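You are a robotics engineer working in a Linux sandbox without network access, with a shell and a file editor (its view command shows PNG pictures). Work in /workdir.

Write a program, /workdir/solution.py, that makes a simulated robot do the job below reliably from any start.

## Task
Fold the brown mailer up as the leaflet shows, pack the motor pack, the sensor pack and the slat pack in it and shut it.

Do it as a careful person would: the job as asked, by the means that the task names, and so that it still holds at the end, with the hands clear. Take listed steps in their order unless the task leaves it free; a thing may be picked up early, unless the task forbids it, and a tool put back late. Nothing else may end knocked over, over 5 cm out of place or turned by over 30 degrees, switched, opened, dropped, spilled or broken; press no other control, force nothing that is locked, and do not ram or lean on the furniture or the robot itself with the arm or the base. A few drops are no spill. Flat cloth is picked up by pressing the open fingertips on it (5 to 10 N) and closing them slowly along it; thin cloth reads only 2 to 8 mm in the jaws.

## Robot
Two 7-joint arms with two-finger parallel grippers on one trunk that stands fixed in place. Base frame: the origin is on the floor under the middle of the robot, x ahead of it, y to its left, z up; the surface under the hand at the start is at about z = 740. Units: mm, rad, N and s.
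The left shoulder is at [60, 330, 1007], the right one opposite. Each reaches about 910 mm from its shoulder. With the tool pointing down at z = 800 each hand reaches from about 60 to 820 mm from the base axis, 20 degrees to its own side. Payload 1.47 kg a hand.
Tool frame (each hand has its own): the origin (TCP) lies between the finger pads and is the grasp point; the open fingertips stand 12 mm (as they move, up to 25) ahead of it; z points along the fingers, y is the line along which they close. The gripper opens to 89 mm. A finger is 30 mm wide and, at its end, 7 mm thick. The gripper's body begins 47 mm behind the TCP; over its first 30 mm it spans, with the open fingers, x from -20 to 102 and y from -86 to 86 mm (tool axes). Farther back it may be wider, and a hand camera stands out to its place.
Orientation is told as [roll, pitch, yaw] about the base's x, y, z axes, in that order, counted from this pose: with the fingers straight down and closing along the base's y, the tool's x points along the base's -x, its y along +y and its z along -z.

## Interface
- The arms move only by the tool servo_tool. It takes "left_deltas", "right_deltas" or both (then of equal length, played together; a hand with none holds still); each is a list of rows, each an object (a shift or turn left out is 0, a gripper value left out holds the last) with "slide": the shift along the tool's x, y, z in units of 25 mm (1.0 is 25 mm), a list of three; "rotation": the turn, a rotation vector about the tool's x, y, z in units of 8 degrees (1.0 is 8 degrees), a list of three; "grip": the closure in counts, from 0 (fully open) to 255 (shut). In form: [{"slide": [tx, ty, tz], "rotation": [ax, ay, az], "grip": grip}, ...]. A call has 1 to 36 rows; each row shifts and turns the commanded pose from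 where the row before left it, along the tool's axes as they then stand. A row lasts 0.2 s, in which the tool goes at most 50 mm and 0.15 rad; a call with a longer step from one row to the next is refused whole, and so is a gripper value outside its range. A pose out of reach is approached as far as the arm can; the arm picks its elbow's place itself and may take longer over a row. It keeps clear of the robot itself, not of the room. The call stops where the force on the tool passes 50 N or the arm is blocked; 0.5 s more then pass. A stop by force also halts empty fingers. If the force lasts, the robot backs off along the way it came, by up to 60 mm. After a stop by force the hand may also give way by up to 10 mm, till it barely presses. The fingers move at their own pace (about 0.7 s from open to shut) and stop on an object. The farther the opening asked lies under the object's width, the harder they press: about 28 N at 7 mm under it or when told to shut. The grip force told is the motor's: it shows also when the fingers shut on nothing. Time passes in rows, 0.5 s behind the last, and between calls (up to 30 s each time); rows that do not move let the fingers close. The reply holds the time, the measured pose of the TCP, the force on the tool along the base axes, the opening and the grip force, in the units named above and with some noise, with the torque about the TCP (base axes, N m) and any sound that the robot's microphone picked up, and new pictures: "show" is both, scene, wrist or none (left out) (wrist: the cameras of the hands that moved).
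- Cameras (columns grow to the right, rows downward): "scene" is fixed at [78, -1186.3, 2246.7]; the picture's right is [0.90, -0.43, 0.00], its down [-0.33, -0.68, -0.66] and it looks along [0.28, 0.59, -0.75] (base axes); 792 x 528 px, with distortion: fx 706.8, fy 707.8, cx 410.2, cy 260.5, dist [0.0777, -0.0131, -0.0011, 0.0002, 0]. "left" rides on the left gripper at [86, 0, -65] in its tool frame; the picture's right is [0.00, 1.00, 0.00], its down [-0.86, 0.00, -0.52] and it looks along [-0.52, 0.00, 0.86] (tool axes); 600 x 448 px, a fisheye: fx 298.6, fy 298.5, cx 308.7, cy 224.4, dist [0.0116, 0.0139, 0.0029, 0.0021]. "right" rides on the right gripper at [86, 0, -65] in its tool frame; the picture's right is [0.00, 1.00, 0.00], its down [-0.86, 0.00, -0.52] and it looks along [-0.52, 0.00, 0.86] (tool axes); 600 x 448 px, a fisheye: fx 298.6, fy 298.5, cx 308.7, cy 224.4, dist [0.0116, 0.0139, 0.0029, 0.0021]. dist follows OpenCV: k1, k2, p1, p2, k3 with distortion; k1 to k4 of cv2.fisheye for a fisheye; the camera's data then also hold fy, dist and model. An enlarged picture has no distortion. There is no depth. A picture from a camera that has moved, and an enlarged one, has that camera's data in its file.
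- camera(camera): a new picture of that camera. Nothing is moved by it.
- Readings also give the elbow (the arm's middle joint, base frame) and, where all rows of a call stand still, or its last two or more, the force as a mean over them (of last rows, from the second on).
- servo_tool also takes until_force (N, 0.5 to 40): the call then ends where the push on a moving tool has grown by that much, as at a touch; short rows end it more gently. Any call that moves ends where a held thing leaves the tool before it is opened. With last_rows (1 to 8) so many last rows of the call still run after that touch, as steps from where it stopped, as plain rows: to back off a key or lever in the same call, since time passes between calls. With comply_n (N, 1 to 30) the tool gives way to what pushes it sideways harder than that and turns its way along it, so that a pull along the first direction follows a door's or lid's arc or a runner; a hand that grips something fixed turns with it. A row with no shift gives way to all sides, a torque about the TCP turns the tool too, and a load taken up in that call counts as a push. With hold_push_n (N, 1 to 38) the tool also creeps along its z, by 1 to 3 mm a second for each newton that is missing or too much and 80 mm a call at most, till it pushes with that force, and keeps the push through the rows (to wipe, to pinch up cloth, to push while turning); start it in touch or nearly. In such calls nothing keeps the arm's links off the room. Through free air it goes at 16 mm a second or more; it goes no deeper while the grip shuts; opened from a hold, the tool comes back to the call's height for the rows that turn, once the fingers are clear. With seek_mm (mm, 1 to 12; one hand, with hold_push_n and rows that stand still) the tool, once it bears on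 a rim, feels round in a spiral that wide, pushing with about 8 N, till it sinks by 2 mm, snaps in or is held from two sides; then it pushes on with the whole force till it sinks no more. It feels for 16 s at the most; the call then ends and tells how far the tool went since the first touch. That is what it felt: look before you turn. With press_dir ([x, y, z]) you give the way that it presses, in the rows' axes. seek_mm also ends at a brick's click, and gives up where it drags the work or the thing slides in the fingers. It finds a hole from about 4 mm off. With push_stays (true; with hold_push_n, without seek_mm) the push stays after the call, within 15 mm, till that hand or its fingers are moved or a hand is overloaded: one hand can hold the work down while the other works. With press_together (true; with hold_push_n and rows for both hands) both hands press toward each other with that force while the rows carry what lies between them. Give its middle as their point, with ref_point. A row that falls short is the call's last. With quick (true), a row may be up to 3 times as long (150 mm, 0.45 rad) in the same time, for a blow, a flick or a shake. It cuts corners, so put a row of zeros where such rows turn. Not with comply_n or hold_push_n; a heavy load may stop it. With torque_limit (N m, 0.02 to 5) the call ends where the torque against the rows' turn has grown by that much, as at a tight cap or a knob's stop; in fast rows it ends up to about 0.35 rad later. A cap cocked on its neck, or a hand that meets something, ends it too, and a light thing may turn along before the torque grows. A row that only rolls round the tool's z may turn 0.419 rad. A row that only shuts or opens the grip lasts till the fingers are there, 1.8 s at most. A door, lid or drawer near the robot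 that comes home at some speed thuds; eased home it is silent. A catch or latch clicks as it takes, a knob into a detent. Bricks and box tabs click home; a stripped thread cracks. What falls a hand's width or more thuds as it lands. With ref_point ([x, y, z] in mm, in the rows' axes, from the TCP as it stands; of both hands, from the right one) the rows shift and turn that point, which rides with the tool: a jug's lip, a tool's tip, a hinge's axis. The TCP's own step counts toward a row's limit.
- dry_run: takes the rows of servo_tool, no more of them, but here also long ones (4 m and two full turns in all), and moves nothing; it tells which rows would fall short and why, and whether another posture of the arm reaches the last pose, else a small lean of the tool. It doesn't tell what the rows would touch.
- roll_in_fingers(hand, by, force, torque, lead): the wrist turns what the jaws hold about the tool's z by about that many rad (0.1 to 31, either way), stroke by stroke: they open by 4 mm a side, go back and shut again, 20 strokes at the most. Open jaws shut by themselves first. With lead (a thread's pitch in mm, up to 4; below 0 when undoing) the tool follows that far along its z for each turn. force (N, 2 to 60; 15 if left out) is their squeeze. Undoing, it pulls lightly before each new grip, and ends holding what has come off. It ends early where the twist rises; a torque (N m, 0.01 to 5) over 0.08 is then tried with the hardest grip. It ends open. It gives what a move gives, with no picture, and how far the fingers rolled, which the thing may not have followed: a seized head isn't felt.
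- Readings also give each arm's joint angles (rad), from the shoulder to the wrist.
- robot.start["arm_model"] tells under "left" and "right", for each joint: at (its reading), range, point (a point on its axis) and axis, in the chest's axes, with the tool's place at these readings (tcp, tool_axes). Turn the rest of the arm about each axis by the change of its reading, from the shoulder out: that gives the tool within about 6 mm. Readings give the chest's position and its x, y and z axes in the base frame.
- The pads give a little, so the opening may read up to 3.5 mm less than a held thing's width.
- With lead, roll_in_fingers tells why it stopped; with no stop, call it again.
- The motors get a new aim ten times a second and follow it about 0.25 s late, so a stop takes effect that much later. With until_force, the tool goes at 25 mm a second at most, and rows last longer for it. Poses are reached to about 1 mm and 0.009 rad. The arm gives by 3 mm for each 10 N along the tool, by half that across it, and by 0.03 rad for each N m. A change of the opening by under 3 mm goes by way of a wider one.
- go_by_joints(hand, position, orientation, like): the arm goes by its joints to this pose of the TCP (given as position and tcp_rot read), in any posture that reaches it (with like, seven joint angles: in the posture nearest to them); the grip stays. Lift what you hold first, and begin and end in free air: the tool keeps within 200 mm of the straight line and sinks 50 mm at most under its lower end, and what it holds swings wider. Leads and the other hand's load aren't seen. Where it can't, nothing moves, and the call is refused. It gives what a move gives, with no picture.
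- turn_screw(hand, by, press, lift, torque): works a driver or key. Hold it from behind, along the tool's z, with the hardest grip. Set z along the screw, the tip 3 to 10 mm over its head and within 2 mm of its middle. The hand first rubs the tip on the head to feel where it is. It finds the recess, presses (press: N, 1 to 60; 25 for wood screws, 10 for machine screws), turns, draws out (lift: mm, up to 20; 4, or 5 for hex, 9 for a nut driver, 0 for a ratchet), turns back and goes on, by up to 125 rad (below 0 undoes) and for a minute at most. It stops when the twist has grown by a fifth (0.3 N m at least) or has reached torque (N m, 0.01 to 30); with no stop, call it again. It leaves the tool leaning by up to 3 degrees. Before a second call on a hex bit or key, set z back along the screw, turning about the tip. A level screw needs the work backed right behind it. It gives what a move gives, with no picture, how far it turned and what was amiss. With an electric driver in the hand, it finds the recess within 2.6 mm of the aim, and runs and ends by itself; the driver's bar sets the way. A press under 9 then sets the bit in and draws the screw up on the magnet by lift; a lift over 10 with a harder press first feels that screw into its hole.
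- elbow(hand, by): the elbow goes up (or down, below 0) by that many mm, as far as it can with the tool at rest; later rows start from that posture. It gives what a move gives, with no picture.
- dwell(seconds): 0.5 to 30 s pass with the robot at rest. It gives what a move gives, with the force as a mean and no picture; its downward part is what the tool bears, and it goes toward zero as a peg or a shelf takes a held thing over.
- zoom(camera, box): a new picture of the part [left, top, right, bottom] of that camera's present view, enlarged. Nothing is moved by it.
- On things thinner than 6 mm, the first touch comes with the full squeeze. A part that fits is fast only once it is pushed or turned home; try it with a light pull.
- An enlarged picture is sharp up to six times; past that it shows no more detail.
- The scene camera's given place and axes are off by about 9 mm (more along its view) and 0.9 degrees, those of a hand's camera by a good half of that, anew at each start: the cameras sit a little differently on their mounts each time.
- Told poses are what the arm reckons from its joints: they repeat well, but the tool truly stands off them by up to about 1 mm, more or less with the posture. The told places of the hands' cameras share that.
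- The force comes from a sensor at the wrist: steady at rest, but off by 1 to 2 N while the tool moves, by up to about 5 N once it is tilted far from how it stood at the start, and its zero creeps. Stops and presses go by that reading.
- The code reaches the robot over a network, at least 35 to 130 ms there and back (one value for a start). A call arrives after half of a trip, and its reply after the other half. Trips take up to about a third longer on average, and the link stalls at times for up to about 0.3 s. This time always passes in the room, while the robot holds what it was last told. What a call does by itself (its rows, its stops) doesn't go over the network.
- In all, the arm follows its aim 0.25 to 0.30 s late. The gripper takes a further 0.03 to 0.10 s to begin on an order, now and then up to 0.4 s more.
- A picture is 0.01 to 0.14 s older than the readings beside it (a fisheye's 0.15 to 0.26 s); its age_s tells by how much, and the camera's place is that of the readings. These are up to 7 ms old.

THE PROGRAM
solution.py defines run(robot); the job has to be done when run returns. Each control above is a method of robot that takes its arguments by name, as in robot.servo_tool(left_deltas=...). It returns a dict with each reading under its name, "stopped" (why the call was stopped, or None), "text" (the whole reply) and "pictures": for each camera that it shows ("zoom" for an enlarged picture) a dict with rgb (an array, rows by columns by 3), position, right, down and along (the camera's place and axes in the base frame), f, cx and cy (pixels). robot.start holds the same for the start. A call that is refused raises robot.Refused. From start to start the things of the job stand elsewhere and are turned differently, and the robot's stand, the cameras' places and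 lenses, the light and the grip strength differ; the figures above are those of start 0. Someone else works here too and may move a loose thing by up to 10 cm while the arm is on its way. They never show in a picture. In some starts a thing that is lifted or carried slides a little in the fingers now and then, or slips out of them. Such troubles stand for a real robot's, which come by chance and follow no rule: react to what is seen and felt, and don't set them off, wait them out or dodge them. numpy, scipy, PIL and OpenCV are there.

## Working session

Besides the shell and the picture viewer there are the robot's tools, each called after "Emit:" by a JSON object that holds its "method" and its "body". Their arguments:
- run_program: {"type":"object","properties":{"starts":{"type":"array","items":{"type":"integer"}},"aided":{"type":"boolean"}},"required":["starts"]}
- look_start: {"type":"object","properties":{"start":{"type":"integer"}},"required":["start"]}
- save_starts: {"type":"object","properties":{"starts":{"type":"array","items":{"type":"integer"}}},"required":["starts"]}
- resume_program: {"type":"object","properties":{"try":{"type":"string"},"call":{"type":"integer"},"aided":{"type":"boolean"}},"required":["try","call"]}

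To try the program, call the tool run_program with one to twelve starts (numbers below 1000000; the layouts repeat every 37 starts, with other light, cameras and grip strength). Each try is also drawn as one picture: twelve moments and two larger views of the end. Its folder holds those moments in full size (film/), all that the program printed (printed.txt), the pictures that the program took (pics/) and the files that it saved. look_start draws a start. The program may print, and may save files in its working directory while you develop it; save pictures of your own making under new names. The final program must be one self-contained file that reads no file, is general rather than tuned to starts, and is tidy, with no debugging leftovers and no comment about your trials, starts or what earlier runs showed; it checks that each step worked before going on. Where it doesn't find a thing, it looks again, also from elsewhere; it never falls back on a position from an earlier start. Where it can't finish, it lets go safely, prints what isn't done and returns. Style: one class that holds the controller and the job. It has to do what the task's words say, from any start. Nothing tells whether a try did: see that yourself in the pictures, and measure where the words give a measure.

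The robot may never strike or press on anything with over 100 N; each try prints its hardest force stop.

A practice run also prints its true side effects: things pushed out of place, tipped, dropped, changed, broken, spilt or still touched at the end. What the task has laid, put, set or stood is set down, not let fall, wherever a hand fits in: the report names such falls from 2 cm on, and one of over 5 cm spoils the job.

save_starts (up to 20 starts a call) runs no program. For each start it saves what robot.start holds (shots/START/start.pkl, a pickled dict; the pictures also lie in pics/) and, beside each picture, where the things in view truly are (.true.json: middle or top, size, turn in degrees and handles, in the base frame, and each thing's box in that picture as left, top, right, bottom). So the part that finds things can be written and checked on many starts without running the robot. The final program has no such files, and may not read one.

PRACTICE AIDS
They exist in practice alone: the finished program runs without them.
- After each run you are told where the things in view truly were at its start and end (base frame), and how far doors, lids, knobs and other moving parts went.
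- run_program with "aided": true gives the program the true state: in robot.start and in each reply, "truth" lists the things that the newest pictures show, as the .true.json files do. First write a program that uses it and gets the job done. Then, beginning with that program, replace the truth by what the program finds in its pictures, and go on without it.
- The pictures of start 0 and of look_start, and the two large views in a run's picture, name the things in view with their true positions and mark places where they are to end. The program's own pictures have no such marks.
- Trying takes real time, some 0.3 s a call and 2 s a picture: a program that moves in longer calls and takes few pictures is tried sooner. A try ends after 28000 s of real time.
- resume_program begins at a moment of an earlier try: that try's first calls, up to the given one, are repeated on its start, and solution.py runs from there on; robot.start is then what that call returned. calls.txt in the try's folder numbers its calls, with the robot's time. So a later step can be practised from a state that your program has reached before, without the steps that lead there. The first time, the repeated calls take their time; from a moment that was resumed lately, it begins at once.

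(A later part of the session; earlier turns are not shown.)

Emit:
{"method": "run_program", "body": {"starts": [375,386,371,374,382,387,388,389,390,391,397,398], "aided": true}}

```text
start 375: the program ran to its end; ended at 805 s after 410 calls; force stops 0; side effects: mailer right front ear is still touched; mailer right back ear is still touched; picture: runs/059_start375/film.png
truly, at the start (base frame, mm): brown mailer middle [568.0, -222.0, 741.0], turned -99.0 degrees; motor pack middle [453.0, 45.0, 753.0], turned -81.0 degrees; brown mailer inside top [572.0, -222.0, 743.0], turned -99.0 degrees; sensor pack middle [462.0, 132.0, 750.0], turned -42.0 degrees; slat pack middle [397.0, 283.0, 750.0], turned -160.0 degrees; folded pink t-shirt middle [650.0, 147.0, 771.0], turned -89.0 degrees; brown mailer right front ear middle [469.0, -316.0, 741.0], turned to -0.0 degrees (shut 90.0, open 0.0); brown mailer front wall middle [485.0, -208.0, 741.0], turned to 0.0 degrees (shut 90.0, open 0.0); folded pink t-shirt middle [658.0, 152.0, 750.0], turned -91.0 degrees; brown mailer right outer wall middle [549.0, -339.0, 741.0], turned to -0.0 degrees (shut 90.0, open 0.0); brown mailer left inner wall middle [598.0, -38.0, 741.0], turned to 0.0 degrees (shut 90.0, open 0.0); brown mailer right wall top middle [544.0, -373.0, 741.0], turned to 0.0 degrees (shut 90.0, open 0.0); brown mailer left front ear middle [504.0, -101.0, 741.0], turned to -0.0 degrees (shut 90.0, open 0.0); brown mailer left wall top middle [593.0, -71.0, 741.0], turned to 0.0 degrees (shut 90.0, open 0.0); brown mailer right inner wall middle [539.0, -406.0, 741.0], turned to 0.0 degrees (shut 90.0, open 0.0); brown mailer left outer wall middle [587.0, -104.0, 741.0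], turned to -0.0 degrees (shut 90.0, open 0.0)
truly, at the end (base frame, mm): brown mailer middle [457.0, -115.0, 743.0], turned 91.0 degrees; motor pack middle [435.0, 240.0, 753.0], turned -90.0 degrees; brown mailer inside top [453.0, -115.0, 744.0], turned 91.0 degrees; sensor pack middle [396.0, 345.0, 750.0], turned -90.0 degrees; slat pack middle [393.0, 435.0, 750.0], turned -90.0 degrees; brown mailer right front ear middle [487.0, -30.0, 773.0], turned to 89.9 degrees (shut 90.0, open 0.0); brown mailer right back ear middle [425.0, -30.0, 773.0], turned to 89.9 degrees (shut 90.0, open 0.0); brown mailer right outer wall middle [456.0, 4.0, 744.0], turned to 0.2 degrees (shut 90.0, open 0.0); brown mailer right wall top middle [455.0, 38.0, 744.0], turned to 0.5 degrees (shut 90.0, open 0.0); brown mailer right lid wing middle [397.0, -17.0, 857.0], turned to 1.4 degrees (shut 90.0, open 0.0); brown mailer front wall middle [512.0, -114.0, 773.0], turned to 88.2 degrees (shut 90.0, open 0.0); brown mailer back wall middle [403.0, -116.0, 773.0], turned to 89.0 degrees (shut 90.0, open 0.0); brown mailer right inner wall middle [455.0, 71.0, 745.0], turned to 0.6 degrees (shut 90.0, open 0.0); brown mailer lid middle [398.0, -116.0, 856.0], turned to -3.1 degrees (shut 90.0, open 0.0); brown mailer left front ear middle [489.0, -200.0, 772.0], turned to 89.0 degrees (shut 90.0, open 0.0); brown mailer left back ear middle [427.0, -201.0, 772.0], turned to 89.0 degrees (shut 90.0, open 0.0)
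truly, parts that move: brown mailer right front ear turns from 90 (shut) to 0 (open) degrees: -0 at the start, -3.5 to 159.1 on the way, 89.9 at the end; brown mailer front wall turns from 90 (shut) to 0 (open) degrees: 0 at the start, 0 to 136.3 on the way, 88.2 at the end; brown mailer right outer wall turns from 90 (shut) to 0 (open) degrees: -0 at the start, -1.1 to 0.9 on the way, 0.2 at the end; brown mailer left inner wall turns from 90 (shut) to 0 (open) degrees: 0 at the start, -0.4 to 123.4 on the way, 115.6 at the end; brown mailer right wall top turns from 90 (shut) to 0 (open) degrees: 0 at the start, 0 to 1.2 on the way, 0.5 at the end; brown mailer left front ear turns from 90 (shut) to 0 (open) degrees: -0 at the start, -3.5 to 158.8 on the way, 89 at the end; brown mailer left wall top turns from 90 (shut) to 0 (open) degrees: 0 at the start, 0 to 64.9 on the way, 49.7 at the end; brown mailer right inner wall turns from 90 (shut) to 0 (open) degrees: 0 at the start, 0 to 1.2 on the way, 0.6 at the end

start 386: the program ran to its end; ended at 958 s after 418 calls; force stops 0; side effects: none; picture: runs/059_start386/film.png
truly, at the start (base frame, mm): brown mailer middle [605.0, -276.0, 741.0], turned -69.0 degrees; motor pack middle [443.0, 75.0, 753.0], turned 161.0 degrees; brown mailer inside top [609.0, -275.0, 743.0], turned -69.0 degrees; sensor pack middle [423.0, -122.0, 750.0], turned 170.0 degrees; slat pack middle [402.0, 177.0, 750.0], turned 75.0 degrees; brown mailer front wall middle [527.0, -306.0, 741.0], turned to 0.0 degrees (shut 90.0, open 0.0); brown mailer left front ear middle [489.0, -205.0, 741.0], turned to -0.0 degrees (shut 90.0, open 0.0); folded pink t-shirt middle [650.0, 47.0, 771.0], turned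 -89.0 degrees; brown mailer right front ear middle [567.0, -407.0, 741.0], turned to -0.0 degrees (shut 90.0, open 0.0); brown mailer left outer wall middle [563.0, -165.0, 741.0], turned to -0.0 degrees (shut 90.0, open 0.0); folded pink t-shirt middle [658.0, 52.0, 750.0], turned -91.0 degrees; brown mailer left wall top middle [550.0, -133.0, 741.0], turned to 0.0 degrees (shut 90.0, open 0.0); brown mailer left inner wall middle [538.0, -102.0, 741.0], turned to 0.0 degrees (shut 90.0, open 0.0); brown mailer right outer wall middle [648.0, -387.0, 741.0], turned to -0.0 degrees (shut 90.0, open 0.0); brown mailer right wall top middle [660.0, -419.0, 741.0], turned to 0.0 degrees (shut 90.0, open 0.0); brown mailer back wall middle [684.0, -246.0, 741.0], turned to -0.0 degrees (shut 90.0, open 0.0)
truly, at the end (base frame, mm): brown mailer middle [450.0, -58.0, 741.0], turned 89.0 degrees; brown mailer back wall middle [396.0, -58.0, 772.0], turned to 91.3 degrees (shut 90.0, open 0.0); brown mailer lid middle [449.0, -58.0, 800.0], turned to 91.3 degrees (shut 90.0, open 0.0); brown mailer right wall top middle [451.0, 27.0, 803.0], turned to 89.5 degrees (shut 90.0, open 0.0); brown mailer left wall top middle [449.0, -144.0, 803.0], turned to 90.2 degrees (shut 90.0, open 0.0); brown mailer right lid wing middle [450.0, 16.0, 778.0], turned to 95.5 degrees (shut 90.0, open 0.0); brown mailer right inner wall middle [450.0, 23.0, 773.0], turned to 89.8 degrees (shut 90.0, open 0.0); brown mailer left inner wall middle [449.0, -140.0, 773.0], turned to 89.1 degrees (shut 90.0, open 0.0); brown mailer right outer wall middle [451.0, 30.0, 772.0], turned to 89.5 degrees (shut 90.0, open 0.0); brown mailer left outer wall middle [449.0, -147.0, 772.0], turned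 to 89.5 degrees (shut 90.0, open 0.0); brown mailer tuck flap middle [501.0, -59.0, 771.0], turned to 88.2 degrees (shut 90.0, open 0.0); brown mailer front wall middle [505.0, -59.0, 772.0], turned to 86.8 degrees (shut 90.0, open 0.0); brown mailer left front ear middle [480.0, -144.0, 772.0], turned to 89.4 degrees (shut 90.0, open 0.0); folded pink t-shirt middle [653.0, 66.0, 771.0], turned -99.0 degrees; motor clamp middle [500.0, 355.0, 758.0], turned -90.0 degrees; folded pink t-shirt middle [663.0, 62.0, 750.0], turned -101.0 degrees
truly, parts that move: brown mailer front wall turns from 90 (shut) to 0 (open) degrees: 0 at the start, 0 to 136.2 on the way, 86.8 at the end; brown mailer left front ear turns from 90 (shut) to 0 (open) degrees: -0 at the start, -3.2 to 156.4 on the way, 89.4 at the end; brown mailer right front ear turns from 90 (shut) to 0 (open) degrees: -0 at the start, -3.2 to 157.8 on the way, 89.5 at the end; brown mailer left outer wall turns from 90 (shut) to 0 (open) degrees: -0 at the start, -4.9 to 90.4 on the way, 89.5 at the end; brown mailer left wall top turns from 90 (shut) to 0 (open) degrees: 0 at the start, -1.5 to 98.8 on the way, 90.2 at the end; brown mailer left inner wall turns from 90 (shut) to 0 (open) degrees: 0 at the start, -1.5 to 103.4 on the way, 89.1 at the end; brown mailer right outer wall turns from 90 (shut) to 0 (open) degrees: -0 at the start, -0 to 90.4 on the way, 89.5 at the end; brown mailer right wall top turns from 90 (shut) to 0 (open) degrees: 0 at the start, 0 to 99 on the way, 89.5 at the end

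start 371: the program ran to its end; ended at 954 s after 430 calls; force stops 0; side effects: none; picture: runs/059_start371/film.png
truly, at the start (base frame, mm): brown mailer middle [561.0, -70.0, 741.0], turned -60.0 degrees; motor pack middle [426.0, 152.0, 753.0], turned -71.0 degrees; brown mailer inside top [564.0, -68.0, 743.0], turned -60.0 degrees; sensor pack middle [464.0, 262.0, 750.0], turned 106.0 degrees; slat pack middle [423.0, 347.0, 750.0], turned 142.0 degrees; brown mailer front wall middle [488.0, -113.0, 741.0], turned to 0.0 degrees (shut 90.0, open 0.0); brown mailer left front ear middle [434.0, -18.0, 741.0], turned to -0.0 degrees (shut 90.0, open 0.0); brown mailer right front ear middle [544.0, -206.0, 741.0], turned to -0.0 degrees (shut 90.0, open 0.0); brown mailer left outer wall middle [501.0, 33.0, 741.0], turned to -0.0 degrees (shut 90.0, open 0.0); brown mailer right outer wall middle [621.0, -173.0, 741.0], turned to -0.0 degrees (shut 90.0, open 0.0); brown mailer left wall top middle [484.0, 62.0, 741.0], turned to 0.0 degrees (shut 90.0, open 0.0); brown mailer right wall top middle [638.0, -202.0, 741.0], turned to 0.0 degrees (shut 90.0, open 0.0); brown mailer back wall middle [634.0, -28.0, 741.0], turned to -0.0 degrees (shut 90.0, open 0.0); brown mailer left inner wall middle [467.0, 91.0, 741.0], turned to 0.0 degrees (shut 90.0, open 0.0); folded pink t-shirt middle [650.0, 247.0, 771.0], turned -89.0 degrees; brown mailer left back ear middle [578.0, 65.0, 741.0], turned to 0.0 degrees (shut 90.0, open 0.0)
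truly, at the end (base frame, mm): brown mailer middle [457.0, 42.0, 741.0], turned 89.0 degrees; brown mailer back wall middle [404.0, 43.0, 772.0], turned to 91.3 degrees (shut 90.0, open 0.0); brown mailer lid middle [457.0, 42.0, 800.0], turned to 91.3 degrees (shut 90.0, open 0.0); brown mailer right wall top middle [459.0, 127.0, 802.0], turned to 91.8 degrees (shut 90.0, open 0.0); brown mailer left wall top middle [456.0, -43.0, 802.0], turned to 90.8 degrees (shut 90.0, open 0.0); brown mailer right lid wing middle [458.0, 117.0, 778.0], turned to 96.2 degrees (shut 90.0, open 0.0); brown mailer left lid wing middle [455.0, -33.0, 778.0], turned to 95.3 degrees (shut 90.0, open 0.0); brown mailer right inner wall middle [459.0, 124.0, 772.0], turned to 87.6 degrees (shut 90.0, open 0.0); brown mailer left inner wall middle [456.0, -39.0, 772.0], turned to 88.5 degrees (shut 90.0, open 0.0); brown mailer right outer wall middle [459.0, 131.0, 772.0], turned to 89.5 degrees (shut 90.0, open 0.0); brown mailer left outer wall middle [456.0, -46.0, 772.0], turned to 89.5 degrees (shut 90.0, open 0.0); brown mailer tuck flap middle [509.0, 41.0, 771.0], turned to 88.3 degrees (shut 90.0, open 0.0); brown mailer front wall middle [513.0, 41.0, 772.0], turned to 87.6 degrees (shut 90.0, open 0.0); folded pink t-shirt middle [650.0, 247.0, 771.0], turned -89.0 degrees; folded pink t-shirt middle [658.0, 252.0, 750.0], turned -91.0 degrees; motor clamp middle [500.0, 555.0, 758.0], turned -90.0 degrees
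truly, parts that move: brown mailer front wall turns from 90 (shut) to 0 (open) degrees: 0 at the start, 0 to 135.2 on the way, 87.6 at the end; brown mailer left front ear turns from 90 (shut) to 0 (open) degrees: -0 at the start, -1.7 to 160 on the way, 89.5 at the end; brown mailer right front ear turns from 90 (shut) to 0 (open) degrees: -0 at the start, -1.7 to 157 on the way, 89.5 at the end; brown mailer left outer wall turns from 90 (shut) to 0 (open) degrees: -0 at the start, -0.1 to 90.5 on the way, 89.5 at the end; brown mailer right outer wall turns from 90 (shut) to 0 (open) degrees: -0 at the start, -0 to 90.4 on the way, 89.5 at the end; brown mailer left wall top turns from 90 (shut) to 0 (open) degrees: 0 at the start, -0.3 to 99.2 on the way, 90.8 at the end; brown mailer right wall top turns from 90 (shut) to 0 (open) degrees: 0 at the start, 0 to 99.2 on the way, 91.8 at the end; brown mailer back wall turns from 90 (shut) to 0 (open) degrees: -0 at the start, -0.1 to 139.4 on the way, 91.3 at the end

start 374: the program ran to its end; ended at 602 s after 290 calls; force stops 0; side effects: mailer right front ear is still touched; mailer right back ear is still touched; picture: runs/059_start374/film.png
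truly, at the start (base frame, mm): brown mailer middle [569.0, -215.0, 741.0], turned -98.0 degrees; motor pack middle [478.0, 10.0, 753.0], turned -25.0 degrees; brown mailer inside top [573.0, -215.0, 743.0], turned -98.0 degrees; sensor pack middle [473.0, 101.0, 750.0], turned -108.0 degrees; slat pack middle [447.0, 179.0, 750.0], turned 18.0 degrees; brown mailer front wall middle [485.0, -203.0, 741.0], turned to 0.0 degrees (shut 90.0, open 0.0); brown mailer right front ear middle [471.0, -311.0, 741.0], turned to -0.0 degrees (shut 90.0, open 0.0); brown mailer right outer wall middle [552.0, -333.0, 741.0], turned to -0.0 degrees (shut 90.0, open 0.0); brown mailer right wall top middle [548.0, -366.0, 741.0], turned to 0.0 degrees (shut 90.0, open 0.0); brown mailer left front ear middle [501.0, -96.0, 741.0], turned to -0.0 degrees (shut 90.0, open 0.0); brown mailer right inner wall middle [543.0, -399.0, 741.0], turned to 0.0 degrees (shut 90.0, open 0.0); brown mailer left outer wall middle [585.0, -97.0, 741.0], turned to -0.0 degrees (shut 90.0, open 0.0); brown mailer right back ear middle [636.0, -334.0, 741.0], turned to 0.0 degrees (shut 90.0, open 0.0); brown mailer back wall middle [653.0, -227.0, 741.0], turned to -0.0 degrees (shut 90.0, open 0.0); brown mailer left wall top middle [590.0, -63.0, 741.0], turned to 0.0 degrees (shut 90.0, open 0.0); brown mailer left inner wall middle [594.0, -31.0, 741.0], turned to 0.0 degrees (shut 90.0, open 0.0)
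truly, at the end (base frame, mm): brown mailer middle [488.0, -167.0, 742.0], turned 91.0 degrees; motor pack middle [488.0, 190.0, 753.0], turned 90.0 degrees; brown mailer inside top [484.0, -167.0, 743.0], turned 91.0 degrees; sensor pack middle [447.0, 295.0, 750.0], turned -90.0 degrees; slat pack middle [447.0, 384.0, 750.0], turned 90.0 degrees; brown mailer right front ear middle [518.0, -82.0, 771.0], turned to 90.1 degrees (shut 90.0, open 0.0); brown mailer right back ear middle [456.0, -83.0, 771.0], turned to 90.1 degrees (shut 90.0, open 0.0); brown mailer right outer wall middle [486.0, -48.0, 742.0], turned to 0.7 degrees (shut 90.0, open 0.0); brown mailer right wall top middle [486.0, -14.0, 742.0], turned to 0.3 degrees (shut 90.0, open 0.0); brown mailer right lid wing middle [436.0, -68.0, 855.0], turned to 1.3 degrees (shut 90.0, open 0.0); brown mailer front wall middle [543.0, -166.0, 772.0], turned to 88.3 degrees (shut 90.0, open 0.0); brown mailer back wall middle [434.0, -168.0, 772.0], turned to 89.9 degrees (shut 90.0, open 0.0); brown mailer right inner wall middle [485.0, 19.0, 743.0], turned to 0.3 degrees (shut 90.0, open 0.0); brown mailer lid middle [437.0, -168.0, 855.0], turned to 3.3 degrees (shut 90.0, open 0.0); brown mailer tuck flap middle [441.0, -168.0, 934.0], turned to 0.9 degrees (shut 90.0, open 0.0); brown mailer left front ear middle [520.0, -252.0, 771.0], turned to 89.0 degrees (shut 90.0, open 0.0)
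truly, parts that move: brown mailer front wall turns from 90 (shut) to 0 (open) degrees: 0 at the start, 0 to 136.5 on the way, 88.3 at the end; brown mailer right front ear turns from 90 (shut) to 0 (open) degrees: -0 at the start, -3.9 to 158.5 on the way, 90.1 at the end; brown mailer right outer wall turns from 90 (shut) to 0 (open) degrees: -0 at the start, -0.1 to 2.5 on the way, 0.7 at the end; brown mailer right wall top turns from 90 (shut) to 0 (open) degrees: 0 at the start, 0 to 0.5 on the way, 0.3 at the end; brown mailer left front ear turns from 90 (shut) to 0 (open) degrees: -0 at the start, -3.9 to 157.4 on the way, 89 at the end; brown mailer right inner wall turns from 90 (shut) to 0 (open) degrees: 0 at the start, 0 to 0.4 on the way, 0.3 at the end; brown mailer left outer wall turns from 90 (shut) to 0 (open) degrees: -0 at the start, -0.1 to 91.1 on the way, 88.7 at the end; brown mailer right back ear turns from 90 (shut) to 0 (open) degrees: 0 at the start, -1.2 to 150.4 on the way, 90.1 at the end

start 382: the program ran to its end; ended at 942 s after 435 calls; force stops 0; side effects: none; picture: runs/059_start382/film.png
truly, at the start (base frame, mm): brown mailer middle [590.0, -333.0, 741.0], turned -105.0 degrees; motor pack middle [455.0, 160.0, 753.0], turned -135.0 degrees; brown mailer inside top [594.0, -334.0, 743.0], turned -105.0 degrees; sensor pack middle [412.0, 78.0, 750.0], turned 90.0 degrees; slat pack middle [428.0, -192.0, 750.0], turned 130.0 degrees; brown mailer right front ear middle [482.0, -416.0, 741.0], turned to -0.0 degrees (shut 90.0, open 0.0); brown mailer right wall top middle [550.0, -480.0, 741.0], turned to 0.0 degrees (shut 90.0, open 0.0); brown mailer right outer wall middle [559.0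, -448.0, 741.0], turned to -0.0 degrees (shut 90.0, open 0.0); brown mailer right inner wall middle [542.0, -512.0, 741.0], turned to 0.0 degrees (shut 90.0, open 0.0); brown mailer front wall middle [509.0, -311.0, 741.0], turned to 0.0 degrees (shut 90.0, open 0.0); brown mailer right back ear middle [642.0, -459.0, 741.0], turned to 0.0 degrees (shut 90.0, open 0.0); folded pink t-shirt middle [650.0, 47.0, 771.0], turned -89.0 degrees; brown mailer back wall middle [672.0, -355.0, 741.0], turned to -0.0 degrees (shut 90.0, open 0.0); folded pink t-shirt middle [658.0, 52.0, 750.0], turned -91.0 degrees; pink t-shirt middle [513.0, -713.0, 760.0], its own corners (two of the hem, then the upper outer ends) [[606.0, -785.0, 796.0], [611.0, -730.0, 749.0], [599.0, -631.0, 781.0], [440.0, -835.0, 780.0]], the middle of its top edge [395.0, -598.0, 773.0], 32% lying open; brown mailer left front ear middle [538.0, -206.0, 741.0], turned to -0.0 degrees (shut 90.0, open 0.0)
truly, at the end (base frame, mm): brown mailer middle [457.0, -61.0, 741.0], turned 92.0 degrees; brown mailer back wall middle [403.0, -62.0, 772.0], turned to 91.3 degrees (shut 90.0, open 0.0); brown mailer lid middle [456.0, -61.0, 800.0], turned to 91.3 degrees (shut 90.0, open 0.0); brown mailer left wall top middle [459.0, -146.0, 803.0], turned to 87.1 degrees (shut 90.0, open 0.0); brown mailer right wall top middle [454.0, 24.0, 803.0], turned to 89.0 degrees (shut 90.0, open 0.0); brown mailer right lid wing middle [454.0, 14.0, 778.0], turned to 95.8 degrees (shut 90.0, open 0.0); brown mailer left inner wall middle [459.0, -142.0, 773.0], turned to 92.2 degrees (shut 90.0, open 0.0); brown mailer right inner wall middle [454.0, 20.0, 773.0], turned to 90.3 degrees (shut 90.0, open 0.0);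 brown mailer left outer wall middle [459.0, -150.0, 772.0], turned to 89.5 degrees (shut 90.0, open 0.0); brown mailer right outer wall middle [454.0, 27.0, 772.0], turned to 89.5 degrees (shut 90.0, open 0.0); brown mailer tuck flap middle [508.0, -60.0, 771.0], turned to 88.3 degrees (shut 90.0, open 0.0); brown mailer front wall middle [512.0, -60.0, 772.0], turned to 87.5 degrees (shut 90.0, open 0.0); folded pink t-shirt middle [655.0, 61.0, 771.0], turned -94.0 degrees; folded pink t-shirt middle [663.0, 60.0, 750.0], turned -98.0 degrees; motor clamp middle [500.0, 355.0, 758.0], turned -90.0 degrees; end sensor middle [570.0, 356.0, 754.0], turned -90.0 degrees
truly, parts that move: brown mailer right front ear turns from 90 (shut) to 0 (open) degrees: -0 at the start, -9.2 to 163.2 on the way, 89.5 at the end; brown mailer right wall top turns from 90 (shut) to 0 (open) degrees: 0 at the start, 0 to 98.9 on the way, 89 at the end; brown mailer right outer wall turns from 90 (shut) to 0 (open) degrees: -0 at the start, -0 to 90.4 on the way, 89.5 at the end; brown mailer right inner wall turns from 90 (shut) to 0 (open) degrees: 0 at the start, 0 to 109 on the way, 90.3 at the end; brown mailer front wall turns from 90 (shut) to 0 (open) degrees: 0 at the start, 0 to 139.1 on the way, 87.5 at the end; brown mailer right back ear turns from 90 (shut) to 0 (open) degrees: 0 at the start, -1.2 to 147.8 on the way, 89.5 at the end; brown mailer back wall turns from 90 (shut) to 0 (open) degrees: -0 at the start, -0.1 to 138.6 on the way, 91.3 at the end; brown mailer left front ear turns from 90 (shut) to 0 (open) degrees: -0 at the start, -9.2 to 158.2 on the way, 89.5 at the end

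start 387: the program ran to its end; ended at 1049 s after 465 calls; force stops 0; side effects: none; picture: runs/059_start387/film.png
truly, at the start (base frame, mm): brown mailer middle [599.0, -153.0, 741.0], turned 116.0 degrees; motor pack middle [436.0, 80.0, 753.0], turned 79.0 degrees; brown mailer inside top [596.0, -155.0, 743.0], turned 116.0 degrees; sensor pack middle [413.0, 160.0, 750.0], turned -64.0 degrees; slat pack middle [397.0, 237.0, 750.0], turned -53.0 degrees; brown mailer right lid wing middle [405.0, -139.0, 741.0], turned to 0.0 degrees (shut 90.0, open 0.0); brown mailer lid middle [449.0, -228.0, 741.0], turned to -0.0 degrees (shut 90.0, open 0.0); brown mailer right back ear middle [477.0, -93.0, 741.0], turned to 0.0 degrees (shut 90.0, open 0.0); brown mailer back wall middle [524.0, -191.0, 741.0], turned to -0.0 degrees (shut 90.0, open 0.0); brown mailer tuck flap middle [378.0, -263.0, 741.0], turned to -0.0 degrees (shut 90.0, open 0.0); brown mailer left lid wing middle [493.0, -317.0, 741.0], turned to 0.0 degrees (shut 90.0, open 0.0); brown mailer right outer wall middle [547.0, -47.0, 741.0], turned to -0.0 degrees (shut 90.0, open 0.0); brown mailer right wall top middle [532.0, -16.0, 741.0], turned to 0.0 degrees (shut 90.0, open 0.0); brown mailer left back ear middle [573.0, -288.0, 741.0], turned to 0.0 degrees (shut 90.0, open 0.0); brown mailer right inner wall middle [517.0, 13.0, 741.0], turned to 0.0 degrees (shut 90.0, open 0.0); brown mailer left outer wall middle [652.0, -260.0, 741.0], turned to -0.0 degrees (shut 90.0, open 0.0)
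truly, at the end (base frame, mm): brown mailer middle [452.0, 37.0, 741.0], turned 89.0 degrees; brown mailer back wall middle [399.0, 38.0, 772.0], turned to 91.3 degrees (shut 90.0, open 0.0); brown mailer lid middle [452.0, 37.0, 800.0], turned to 91.3 degrees (shut 90.0, open 0.0); brown mailer right wall top middle [454.0, 122.0, 803.0], turned to 88.9 degrees (shut 90.0, open 0.0); brown mailer left wall top middle [450.0, -49.0, 803.0], turned to 88.1 degrees (shut 90.0, open 0.0); brown mailer right lid wing middle [453.0, 112.0, 778.0], turned to 94.8 degrees (shut 90.0, open 0.0); brown mailer left lid wing middle [449.0, -38.0, 778.0], turned to 95.6 degrees (shut 90.0, open 0.0); brown mailer right inner wall middle [454.0, 118.0, 773.0], turned to 90.5 degrees (shut 90.0, open 0.0); brown mailer left inner wall middle [450.0, -45.0, 773.0], turned to 91.3 degrees (shut 90.0, open 0.0); brown mailer right outer wall middle [454.0, 125.0, 772.0], turned to 89.5 degrees (shut 90.0, open 0.0); brown mailer left outer wall middle [450.0, -52.0, 772.0], turned to 89.5 degrees (shut 90.0, open 0.0); brown mailer tuck flap middle [503.0, 35.0, 771.0], turned to 88.3 degrees (shut 90.0, open 0.0); brown mailer front wall middle [507.0, 35.0, 772.0], turned to 87.2 degrees (shut 90.0, open 0.0); brown mailer left front ear middle [482.0, -49.0, 772.0], turned to 89.5 degrees (shut 90.0, open 0.0); folded pink t-shirt middle [650.0, 147.0, 771.0], turned -89.0 degrees; folded pink t-shirt middle [658.0, 152.0, 750.0], turned -91.0 degrees
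truly, parts that move: brown mailer right lid wing turns from 90 (shut) to 0 (open) degrees: 0 at the start, 0 to 161.2 on the way, 94.8 at the end; brown mailer lid turns from 90 (shut) to 0 (open) degrees: -0 at the start, -3.3 to 91.3 on the way, 91.3 at the end; brown mailer right back ear turns from 90 (shut) to 0 (open) degrees: 0 at the start, -1.1 to 148.9 on the way, 89.5 at the end; brown mailer back wall turns from 90 (shut) to 0 (open) degrees: -0 at the start, -0 to 140.3 on the way, 91.3 at the end; brown mailer tuck flap turns from 90 (shut) to 0 (open) degrees: -0 at the start, -0 to 101 on the way, 88.3 at the end; brown mailer left lid wing turns from 90 (shut) to 0 (open) degrees: 0 at the start, 0 to 162.3 on the way, 95.6 at the end; brown mailer right outer wall turns from 90 (shut) to 0 (open) degrees: -0 at the start, -0 to 90.4 on the way, 89.5 at the end; brown mailer right wall top turns from 90 (shut) to 0 (open) degrees: 0 at the start, 0 to 99 on the way, 88.9 at the end

start 388: the program ran to its end; ended at 981 s after 449 calls; force stops 0; side effects: none; picture: runs/059_start388/film.png
truly, at the start (base frame, mm): brown mailer middle [630.0, -251.0, 741.0], turned -110.0 degrees; motor pack middle [487.0, -51.0, 753.0], turned 102.0 degrees; brown mailer inside top [633.0, -253.0, 743.0], turned -110.0 degrees; sensor pack middle [499.0, 224.0, 750.0], turned 31.0 degrees; slat pack middle [476.0, 96.0, 750.0], turned -24.0 degrees; brown mailer front wall middle [551.0, -222.0, 741.0], turned to 0.0 degrees (shut 90.0, open 0.0); brown mailer right front ear middle [514.0, -324.0, 741.0], turned to -0.0 degrees (shut 90.0, open 0.0); folded pink t-shirt middle [700.0, 97.0, 771.0], turned -89.0 degrees; brown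 mailer left front ear middle [590.0, -121.0, 741.0], turned to -0.0 degrees (shut 90.0, open 0.0); folded pink t-shirt middle [708.0, 102.0, 750.0], turned -91.0 degrees; brown mailer right outer wall middle [588.0, -363.0, 741.0], turned to -0.0 degrees (shut 90.0, open 0.0); brown mailer right wall top middle [577.0, -395.0, 741.0], turned to 0.0 degrees (shut 90.0, open 0.0); brown mailer left inner wall middle [694.0, -77.0, 741.0], turned to 0.0 degrees (shut 90.0, open 0.0); brown mailer right inner wall middle [565.0, -426.0, 741.0], turned to 0.0 degrees (shut 90.0, open 0.0); brown mailer left outer wall middle [671.0, -140.0, 741.0], turned to -0.0 degrees (shut 90.0, open 0.0); brown mailer left wall top middle [683.0, -108.0, 741.0], turned to 0.0 degrees (shut 90.0, open 0.0)
truly, at the end (base frame, mm): brown mailer middle [505.0, -5.0, 741.0], turned 88.0 degrees; brown mailer back wall middle [452.0, -3.0, 772.0], turned to 91.3 degrees (shut 90.0, open 0.0); brown mailer lid middle [505.0, -5.0, 800.0], turned to 91.3 degrees (shut 90.0, open 0.0); brown mailer right wall top middle [508.0, 80.0, 803.0], turned to 90.3 degrees (shut 90.0, open 0.0); brown mailer right lid wing middle [506.0, 69.0, 778.0], turned to 97.7 degrees (shut 90.0, open 0.0); brown mailer left wall top middle [503.0, -90.0, 803.0], turned to 88.8 degrees (shut 90.0, open 0.0); brown mailer left lid wing middle [502.0, -80.0, 778.0], turned to 95.7 degrees (shut 90.0, open 0.0); brown mailer right inner wall middle [508.0, 77.0, 773.0], turned to 89.1 degrees (shut 90.0, open 0.0); brown mailer left inner wall middle [503.0, -86.0, 773.0], turned to 90.5 degrees (shut 90.0, open 0.0); brown mailer right outer wall middle [508.0, 84.0, 772.0], turned to 89.5 degrees (shut 90.0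, open 0.0); brown mailer left outer wall middle [503.0, -93.0, 772.0], turned to 89.5 degrees (shut 90.0, open 0.0); brown mailer tuck flap middle [557.0, -6.0, 771.0], turned to 88.2 degrees (shut 90.0, open 0.0); brown mailer front wall middle [561.0, -6.0, 772.0], turned to 86.7 degrees (shut 90.0, open 0.0); brown mailer left front ear middle [535.0, -91.0, 772.0], turned to 89.4 degrees (shut 90.0, open 0.0); folded pink t-shirt middle [699.0, 109.0, 771.0], turned -96.0 degrees; folded pink t-shirt middle [708.0, 107.0, 750.0], turned -98.0 degrees
truly, parts that move: brown mailer front wall turns from 90 (shut) to 0 (open) degrees: 0 at the start, 0 to 136.5 on the way, 86.7 at the end; brown mailer right front ear turns from 90 (shut) to 0 (open) degrees: -0 at the start, -3.9 to 157.1 on the way, 89.4 at the end; brown mailer left front ear turns from 90 (shut) to 0 (open) degrees: -0 at the start, -3.9 to 154.8 on the way, 89.4 at the end; brown mailer right outer wall turns from 90 (shut) to 0 (open) degrees: -0 at the start, -0 to 90.4 on the way, 89.5 at the end; brown mailer right wall top turns from 90 (shut) to 0 (open) degrees: 0 at the start, 0 to 98.8 on the way, 90.3 at the end; brown mailer left inner wall turns from 90 (shut) to 0 (open) degrees: 0 at the start, -0.4 to 109.1 on the way, 90.5 at the end; brown mailer right inner wall turns from 90 (shut) to 0 (open) degrees: 0 at the start, 0 to 103.3 on the way, 89.1 at the end; brown mailer left outer wall turns from 90 (shut) to 0 (open) degrees: -0 at the start, -2.2 to 90.4 on the way, 89.5 at the end

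start 389: the program ran to its end; ended at 909 s after 414 calls; force stops 0; side effects: none; picture: runs/059_start389/film.png
truly, at the start (base frame, mm): brown mailer middle [555.0, -131.0, 741.0], turned -173.0 degrees; motor pack middle [401.0, 19.0, 753.0], turned -12.0 degrees; brown mailer inside top [556.0, -135.0, 743.0], turned -173.0 degrees; sensor pack middle [433.0, 181.0, 750.0], turned -65.0 degrees; slat pack middle [426.0, 269.0, 750.0], turned 130.0 degrees; brown mailer right outer wall middle [437.0, -146.0, 741.0], turned to -0.0 degrees (shut 90.0, open 0.0); brown mailer right wall top middle [404.0, -150.0, 741.0], turned to -0.0 degrees (shut 90.0, open 0.0); brown mailer right inner wall middle [371.0, -154.0, 741.0], turned to -0.0 degrees (shut 90.0, open 0.0); brown mailer right back ear middle [458.0, -227.0, 741.0], turned to 0.0 degrees (shut 90.0, open 0.0); brown mailer right front ear middle [437.0, -62.0, 741.0], turned to -0.0 degrees (shut 90.0, open 0.0); brown mailer back wall middle [566.0, -215.0, 741.0], turned to -0.0 degrees (shut 90.0, open 0.0); brown mailer front wall middle [545.0, -48.0, 741.0], turned to 0.0 degrees (shut 90.0, open 0.0); brown mailer right lid wing middle [478.0, -310.0, 741.0], turned to 0.0 degrees (shut 90.0, open 0.0); brown mailer lid middle [576.0, -298.0, 741.0], turned to -0.0 degrees (shut 90.0, open 0.0); brown mailer left outer wall middle [673.0, -117.0, 741.0], turned to -0.0 degrees (shut 90.0, open 0.0); folded pink t-shirt middle [650.0, 197.0, 771.0], turned -89.0 degrees
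truly, at the end (base frame, mm): brown mailer back wall middle [393.0, 36.0, 772.0], turned to 91.3 degrees (shut 90.0, open 0.0); brown mailer lid middle [446.0, 36.0, 800.0], turned to 91.3 degrees (shut 90.0, open 0.0); brown mailer left wall top middle [447.0, -49.0, 803.0], turned to 87.9 degrees (shut 90.0, open 0.0); brown mailer right wall top middle [446.0, 121.0, 802.0], turned to 91.8 degrees (shut 90.0, open 0.0); brown mailer right lid wing middle [445.0, 112.0, 778.0], turned to 94.1 degrees (shut 90.0, open 0.0); brown mailer left inner wall middle [447.0, -45.0, 773.0], turned to 91.5 degrees (shut 90.0, open 0.0); brown mailer right inner wall middle [446.0, 118.0, 772.0], turned to 87.5 degrees (shut 90.0, open 0.0); brown mailer left outer wall middle [447.0, -52.0, 772.0], turned to 89.5 degrees (shut 90.0, open 0.0); brown mailer right outer wall middle [446.0, 125.0, 772.0], turned to 89.6 degrees (shut 90.0, open 0.0); brown mailer tuck flap middle [498.0, 36.0, 771.0], turned to 88.3 degrees (shut 90.0, open 0.0); brown mailer front wall middle [502.0, 36.0, 772.0], turned to 87.6 degrees (shut 90.0, open 0.0); folded pink t-shirt middle [650.0, 197.0, 771.0], turned -89.0 degrees; folded pink t-shirt middle [658.0, 202.0, 750.0], turned -91.0 degrees; motor clamp middle [500.0, 505.0, 758.0], turned -90.0 degrees; end sensor middle [570.0, 506.0, 754.0], turned -90.0 degrees; black thumb nut middle [640.0, 515.0, 747.0], turned 90.0 degrees
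truly, parts that move: brown mailer right outer wall turns from 90 (shut) to 0 (open) degrees: -0 at the start, -1.1 to 90.4 on the way, 89.6 at the end; brown mailer right wall top turns from 90 (shut) to 0 (open) degrees: -0 at the start, -0 to 99.1 on the way, 91.8 at the end; brown mailer right inner wall turns from 90 (shut) to 0 (open) degrees: -0 at the start, -0 to 109 on the way, 87.5 at the end; brown mailer right back ear turns from 90 (shut) to 0 (open) degrees: 0 at the start, -1.1 to 153.6 on the way, 89.5 at the end; brown mailer right front ear turns from 90 (shut) to 0 (open) degrees: -0 at the start, -2.1 to 157.9 on the way, 89.5 at the end; brown mailer back wall turns from 90 (shut) to 0 (open) degrees: -0 at the start, -0.1 to 140.3 on the way, 91.3 at the end; brown mailer front wall turns from 90 (shut) to 0 (open) degrees: 0 at the start, 0 to 135.4 on the way, 87.6 at the end; brown mailer right lid wing turns from 90 (shut) to 0 (open) degrees: 0 at the start, 0 to 163.8 on the way, 94.1 at the end

start 390: the program ran to its end; ended at 1095 s after 505 calls; force stops 3, the hardest at 62 N; side effects: none; picture: runs/059_start390/film.png
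truly, at the start (base frame, mm): brown mailer middle [615.0, -107.0, 741.0], turned -150.0 degrees; motor pack middle [505.0, 57.0, 753.0], turned 129.0 degrees; brown mailer inside top [616.0, -110.0, 743.0], turned -150.0 degrees; sensor pack middle [500.0, 143.0, 750.0], turned -103.0 degrees; slat pack middle [454.0, 218.0, 750.0], turned -134.0 degrees; brown mailer right inner wall middle [453.0, -199.0, 741.0], turned to 0.0 degrees (shut 90.0, open 0.0); brown mailer right wall top middle [482.0, -183.0, 741.0], turned to 0.0 degrees (shut 90.0, open 0.0); brown mailer right outer wall middle [511.0, -166.0, 741.0], turned to -0.0 degrees (shut 90.0, open 0.0); brown mailer right front ear middle [479.0, -88.0, 741.0], turned to -0.0 degrees (shut 90.0, open 0.0); brown mailer right back ear middle [561.0, -233.0, 741.0], turned to 0.0 degrees (shut 90.0, open 0.0); brown mailer right lid wing middle [611.0, -302.0, 741.0], turned to 0.0 degrees (shut 90.0, open 0.0); brown mailer front wall middle [573.0, -34.0, 741.0], turned to 0.0 degrees (shut 90.0, open 0.0); brown mailer back wall middle [656.0, -181.0, 741.0], turned to -0.0 degrees (shut 90.0, open 0.0); brown mailer lid middle [697.0, -253.0, 741.0], turned to -0.0 degrees (shut 90.0, open 0.0); folded pink t-shirt middle [700.0, 147.0, 771.0], turned -89.0 degrees; motor clamp middle [550.0, 455.0, 758.0], turned -90.0 degrees
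truly, at the end (base frame, mm): brown mailer middle [508.0, 37.0, 741.0], turned 91.0 degrees; brown mailer back wall middle [455.0, 36.0, 772.0], turned to 91.3 degrees (shut 90.0, open 0.0); brown mailer lid middle [508.0, 37.0, 800.0], turned to 91.3 degrees (shut 90.0, open 0.0); brown mailer left wall top middle [510.0, -48.0, 802.0], turned to 91.2 degrees (shut 90.0, open 0.0); brown mailer right wall top middle [506.0, 122.0, 802.0], turned to 91.9 degrees (shut 90.0, open 0.0); brown mailer right lid wing middle [505.0, 112.0, 778.0], turned to 94.6 degrees (shut 90.0, open 0.0); brown mailer left inner wall middle [510.0, -45.0, 772.0], turned to 88.1 degrees (shut 90.0, open 0.0); brown mailer right inner wall middle [506.0, 118.0, 772.0], turned to 87.5 degrees (shut 90.0, open 0.0); brown mailer left outer wall middle [510.0, -52.0, 772.0], turned to 89.5 degrees (shut 90.0, open 0.0); brown mailer right outer wall middle [506.0, 125.0, 772.0], turned to 89.5 degrees (shut 90.0, open 0.0); brown mailer tuck flap middle [560.0, 38.0, 771.0], turned to 88.3 degrees (shut 90.0, open 0.0); brown mailer front wall middle [563.0, 38.0, 772.0], turned to 87.4 degrees (shut 90.0, open 0.0); brown mailer left front ear middle [542.0, -48.0, 772.0], turned to 89.5 degrees (shut 90.0, open 0.0); folded pink t-shirt middle [700.0, 147.0, 771.0], turned -89.0 degrees; folded pink t-shirt middle [708.0, 152.0, 750.0], turned -91.0 degrees; motor clamp middle [550.0, 455.0, 758.0], turned -90.0 degrees
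truly, parts that move: brown mailer right inner wall turns from 90 (shut) to 0 (open) degrees: 0 at the start, 0 to 109.3 on the way, 87.5 at the end; brown mailer right wall top turns from 90 (shut) to 0 (open) degrees: 0 at the start, 0 to 99.4 on the way, 91.9 at the end; brown mailer right outer wall turns from 90 (shut) to 0 (open) degrees: -0 at the start, -0 to 90.4 on the way, 89.5 at the end; brown mailer right front ear turns from 90 (shut) to 0 (open) degrees: -0 at the start, -3.6 to 159.3 on the way, 89.5 at the end; brown mailer right back ear turns from 90 (shut) to 0 (open) degrees: 0 at the start, -1.1 to 150.2 on the way, 89.6 at the end; brown mailer right lid wing turns from 90 (shut) to 0 (open) degrees: 0 at the start, 0 to 164.6 on the way, 94.6 at the end; brown mailer front wall turns from 90 (shut) to 0 (open) degrees: 0 at the start, 0 to 136.2 on the way, 87.4 at the end; brown mailer back wall turns from 90 (shut) to 0 (open) degrees: -0 at the start, -0.1 to 139.4 on the way, 91.3 at the end

start 391: the program ran to its end; ended at 926 s after 420 calls; force stops 0; side effects: none; picture: runs/059_start391/film.png
truly, at the start (base frame, mm): brown mailer middle [594.0, -233.0, 741.0], turned -39.0 degrees; motor pack middle [477.0, 23.0, 753.0], turned -107.0 degrees; brown mailer inside top [597.0, -230.0, 743.0], turned -39.0 degrees; sensor pack middle [508.0, 103.0, 750.0], turned -90.0 degrees; slat pack middle [429.0, 164.0, 750.0], turned 177.0 degrees; brown mailer left front ear middle [457.0, -231.0, 741.0], turned to -0.0 degrees (shut 90.0, open 0.0); brown mailer left wall top middle [475.0, -138.0, 741.0], turned to 0.0 degrees (shut 90.0, open 0.0); brown mailer left inner wall middle [449.0, -117.0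, 741.0], turned to 0.0 degrees (shut 90.0, open 0.0); brown mailer left lid wing middle [621.0, -40.0, 741.0], turned to 0.0 degrees (shut 90.0, open 0.0); brown mailer left outer wall middle [501.0, -159.0, 741.0], turned to -0.0 degrees (shut 90.0, open 0.0); folded pink t-shirt middle [700.0, 147.0, 771.0], turned -89.0 degrees; brown mailer left back ear middle [561.0, -101.0, 741.0], turned to 0.0 degrees (shut 90.0, open 0.0); folded pink t-shirt middle [708.0, 152.0, 750.0], turned -91.0 degrees; brown mailer front wall middle [542.0, -299.0, 741.0], turned to 0.0 degrees (shut 90.0, open 0.0); brown mailer back wall middle [647.0, -167.0, 741.0], turned to -0.0 degrees (shut 90.0, open 0.0); brown mailer lid middle [699.0, -102.0, 741.0], turned to -0.0 degrees (shut 90.0, open 0.0)
truly, at the end (base frame, mm): brown mailer middle [500.0, 39.0, 741.0], turned 89.0 degrees; brown mailer back wall middle [447.0, 40.0, 772.0], turned to 91.3 degrees (shut 90.0, open 0.0); brown mailer lid middle [500.0, 39.0, 800.0], turned to 91.3 degrees (shut 90.0, open 0.0); brown mailer left wall top middle [499.0, -46.0, 803.0], turned to 89.9 degrees (shut 90.0, open 0.0); brown mailer right wall top middle [502.0, 124.0, 802.0], turned to 92.0 degrees (shut 90.0, open 0.0); brown mailer right lid wing middle [501.0, 114.0, 778.0], turned to 95.3 degrees (shut 90.0, open 0.0); brown mailer left inner wall middle [499.0, -42.0, 773.0], turned to 89.4 degrees (shut 90.0, open 0.0); brown mailer right inner wall middle [502.0, 120.0, 772.0], turned to 87.3 degrees (shut 90.0, open 0.0); brown mailer left outer wall middle [498.0, -49.0, 772.0], turned to 89.5 degrees (shut 90.0, open 0.0); brown mailer right outer wall middle [502.0, 128.0, 772.0], turned to 89.6 degrees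 (shut 90.0, open 0.0); brown mailer tuck flap middle [552.0, 38.0, 771.0], turned to 88.2 degrees (shut 90.0, open 0.0); brown mailer left front ear middle [530.0, -47.0, 772.0], turned to 89.4 degrees (shut 90.0, open 0.0); brown mailer front wall middle [556.0, 38.0, 772.0], turned to 86.9 degrees (shut 90.0, open 0.0); folded pink t-shirt middle [700.0, 147.0, 771.0], turned -89.0 degrees; folded pink t-shirt middle [708.0, 152.0, 750.0], turned -91.0 degrees; motor clamp middle [550.0, 455.0, 758.0], turned -90.0 degrees
truly, parts that move: brown mailer left front ear turns from 90 (shut) to 0 (open) degrees: -0 at the start, -3.9 to 154.7 on the way, 89.4 at the end; brown mailer left wall top turns from 90 (shut) to 0 (open) degrees: 0 at the start, 0 to 99.4 on the way, 89.9 at the end; brown mailer left inner wall turns from 90 (shut) to 0 (open) degrees: 0 at the start, -0.3 to 105 on the way, 89.4 at the end; brown mailer left lid wing turns from 90 (shut) to 0 (open) degrees: 0 at the start, 0 to 164.1 on the way, 93.7 at the end; brown mailer left outer wall turns from 90 (shut) to 0 (open) degrees: -0 at the start, -0.1 to 90.4 on the way, 89.5 at the end; brown mailer left back ear turns from 90 (shut) to 0 (open) degrees: 0 at the start, -9.5 to 160.4 on the way, 89.5 at the end; brown mailer front wall turns from 90 (shut) to 0 (open) degrees: 0 at the start, 0 to 136.3 on the way, 86.9 at the end; brown mailer back wall turns from 90 (shut) to 0 (open) degrees: -0 at the start, -0 to 140.8 on the way, 91.3 at the end

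start 397: the program ran to its end; ended at 937 s after 425 calls; force stops 0; side effects: none; picture: runs/059_start397/film.png
truly, at the start (base frame, mm): brown mailer middle [514.0, -211.0, 741.0], turned -80.0 degrees; motor pack middle [456.0, 79.0, 753.0], turned -74.0 degrees; brown mailer inside top [518.0, -210.0, 743.0], turned -80.0 degrees; sensor pack middle [450.0, 143.0, 750.0], turned -90.0 degrees; slat pack middle [448.0, 211.0, 750.0], turned -20.0 degrees; brown mailer front wall middle [431.0, -225.0, 741.0], turned to 0.0 degrees (shut 90.0, open 0.0); brown mailer right front ear middle [451.0, -332.0, 741.0], turned to -0.0 degrees (shut 90.0, open 0.0); brown mailer right outer wall middle [535.0, -328.0, 741.0], turned to -0.0 degrees (shut 90.0, open 0.0); brown mailer right wall top middle [541.0, -361.0, 741.0], turned to 0.0 degrees (shut 90.0, open 0.0); brown mailer back wall middle [598.0, -196.0, 741.0], turned to -0.0 degrees (shut 90.0, open 0.0); brown mailer left front ear middle [413.0, -118.0, 741.0], turned to -0.0 degrees (shut 90.0, open 0.0); brown mailer right back ear middle [615.0, -303.0, 741.0], turned to 0.0 degrees (shut 90.0, open 0.0); brown mailer right inner wall middle [547.0, -394.0, 741.0], turned to 0.0 degrees (shut 90.0, open 0.0); brown mailer left outer wall middle [493.0, -94.0, 741.0], turned to -0.0 degrees (shut 90.0, open 0.0); brown mailer left wall top middle [487.0, -60.0, 741.0], turned to 0.0 degrees (shut 90.0, open 0.0); brown mailer left back ear middle [577.0, -89.0, 741.0], turned to 0.0 degrees (shut 90.0, open 0.0)
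truly, at the end (base frame, mm): brown mailer middle [448.0, 39.0, 741.0], turned 90.0 degrees; brown mailer back wall middle [395.0, 39.0, 772.0], turned to 91.3 degrees (shut 90.0, open 0.0); brown mailer lid middle [448.0, 39.0, 800.0], turned to 91.3 degrees (shut 90.0, open 0.0); brown mailer right wall top middle [448.0, 125.0, 802.0], turned to 91.7 degrees (shut 90.0, open 0.0); brown mailer left wall top middle [449.0, -46.0, 803.0], turned to 89.9 degrees (shut 90.0, open 0.0); brown mailer right lid wing middle [447.0, 114.0, 778.0], turned to 96.6 degrees (shut 90.0, open 0.0); brown mailer right inner wall middle [448.0, 121.0, 772.0], turned to 87.6 degrees (shut 90.0, open 0.0); brown mailer left inner wall middle [449.0, -42.0, 773.0], turned to 89.4 degrees (shut 90.0, open 0.0); brown mailer right outer wall middle [448.0, 128.0, 772.0], turned to 89.5 degrees (shut 90.0, open 0.0); brown mailer left outer wall middle [449.0, -49.0, 772.0], turned to 89.5 degrees (shut 90.0, open 0.0); brown mailer tuck flap middle [500.0, 40.0, 771.0], turned to 88.2 degrees (shut 90.0, open 0.0); brown mailer front wall middle [504.0, 40.0, 772.0], turned to 86.8 degrees (shut 90.0, open 0.0); brown mailer left front ear middle [481.0, -46.0, 772.0], turned to 89.4 degrees (shut 90.0, open 0.0); folded pink t-shirt middle [650.0, 147.0, 771.0], turned -89.0 degrees; folded pink t-shirt middle [658.0, 152.0, 750.0], turned -91.0 degrees; motor clamp middle [500.0, 455.0, 758.0], turned -90.0 degrees
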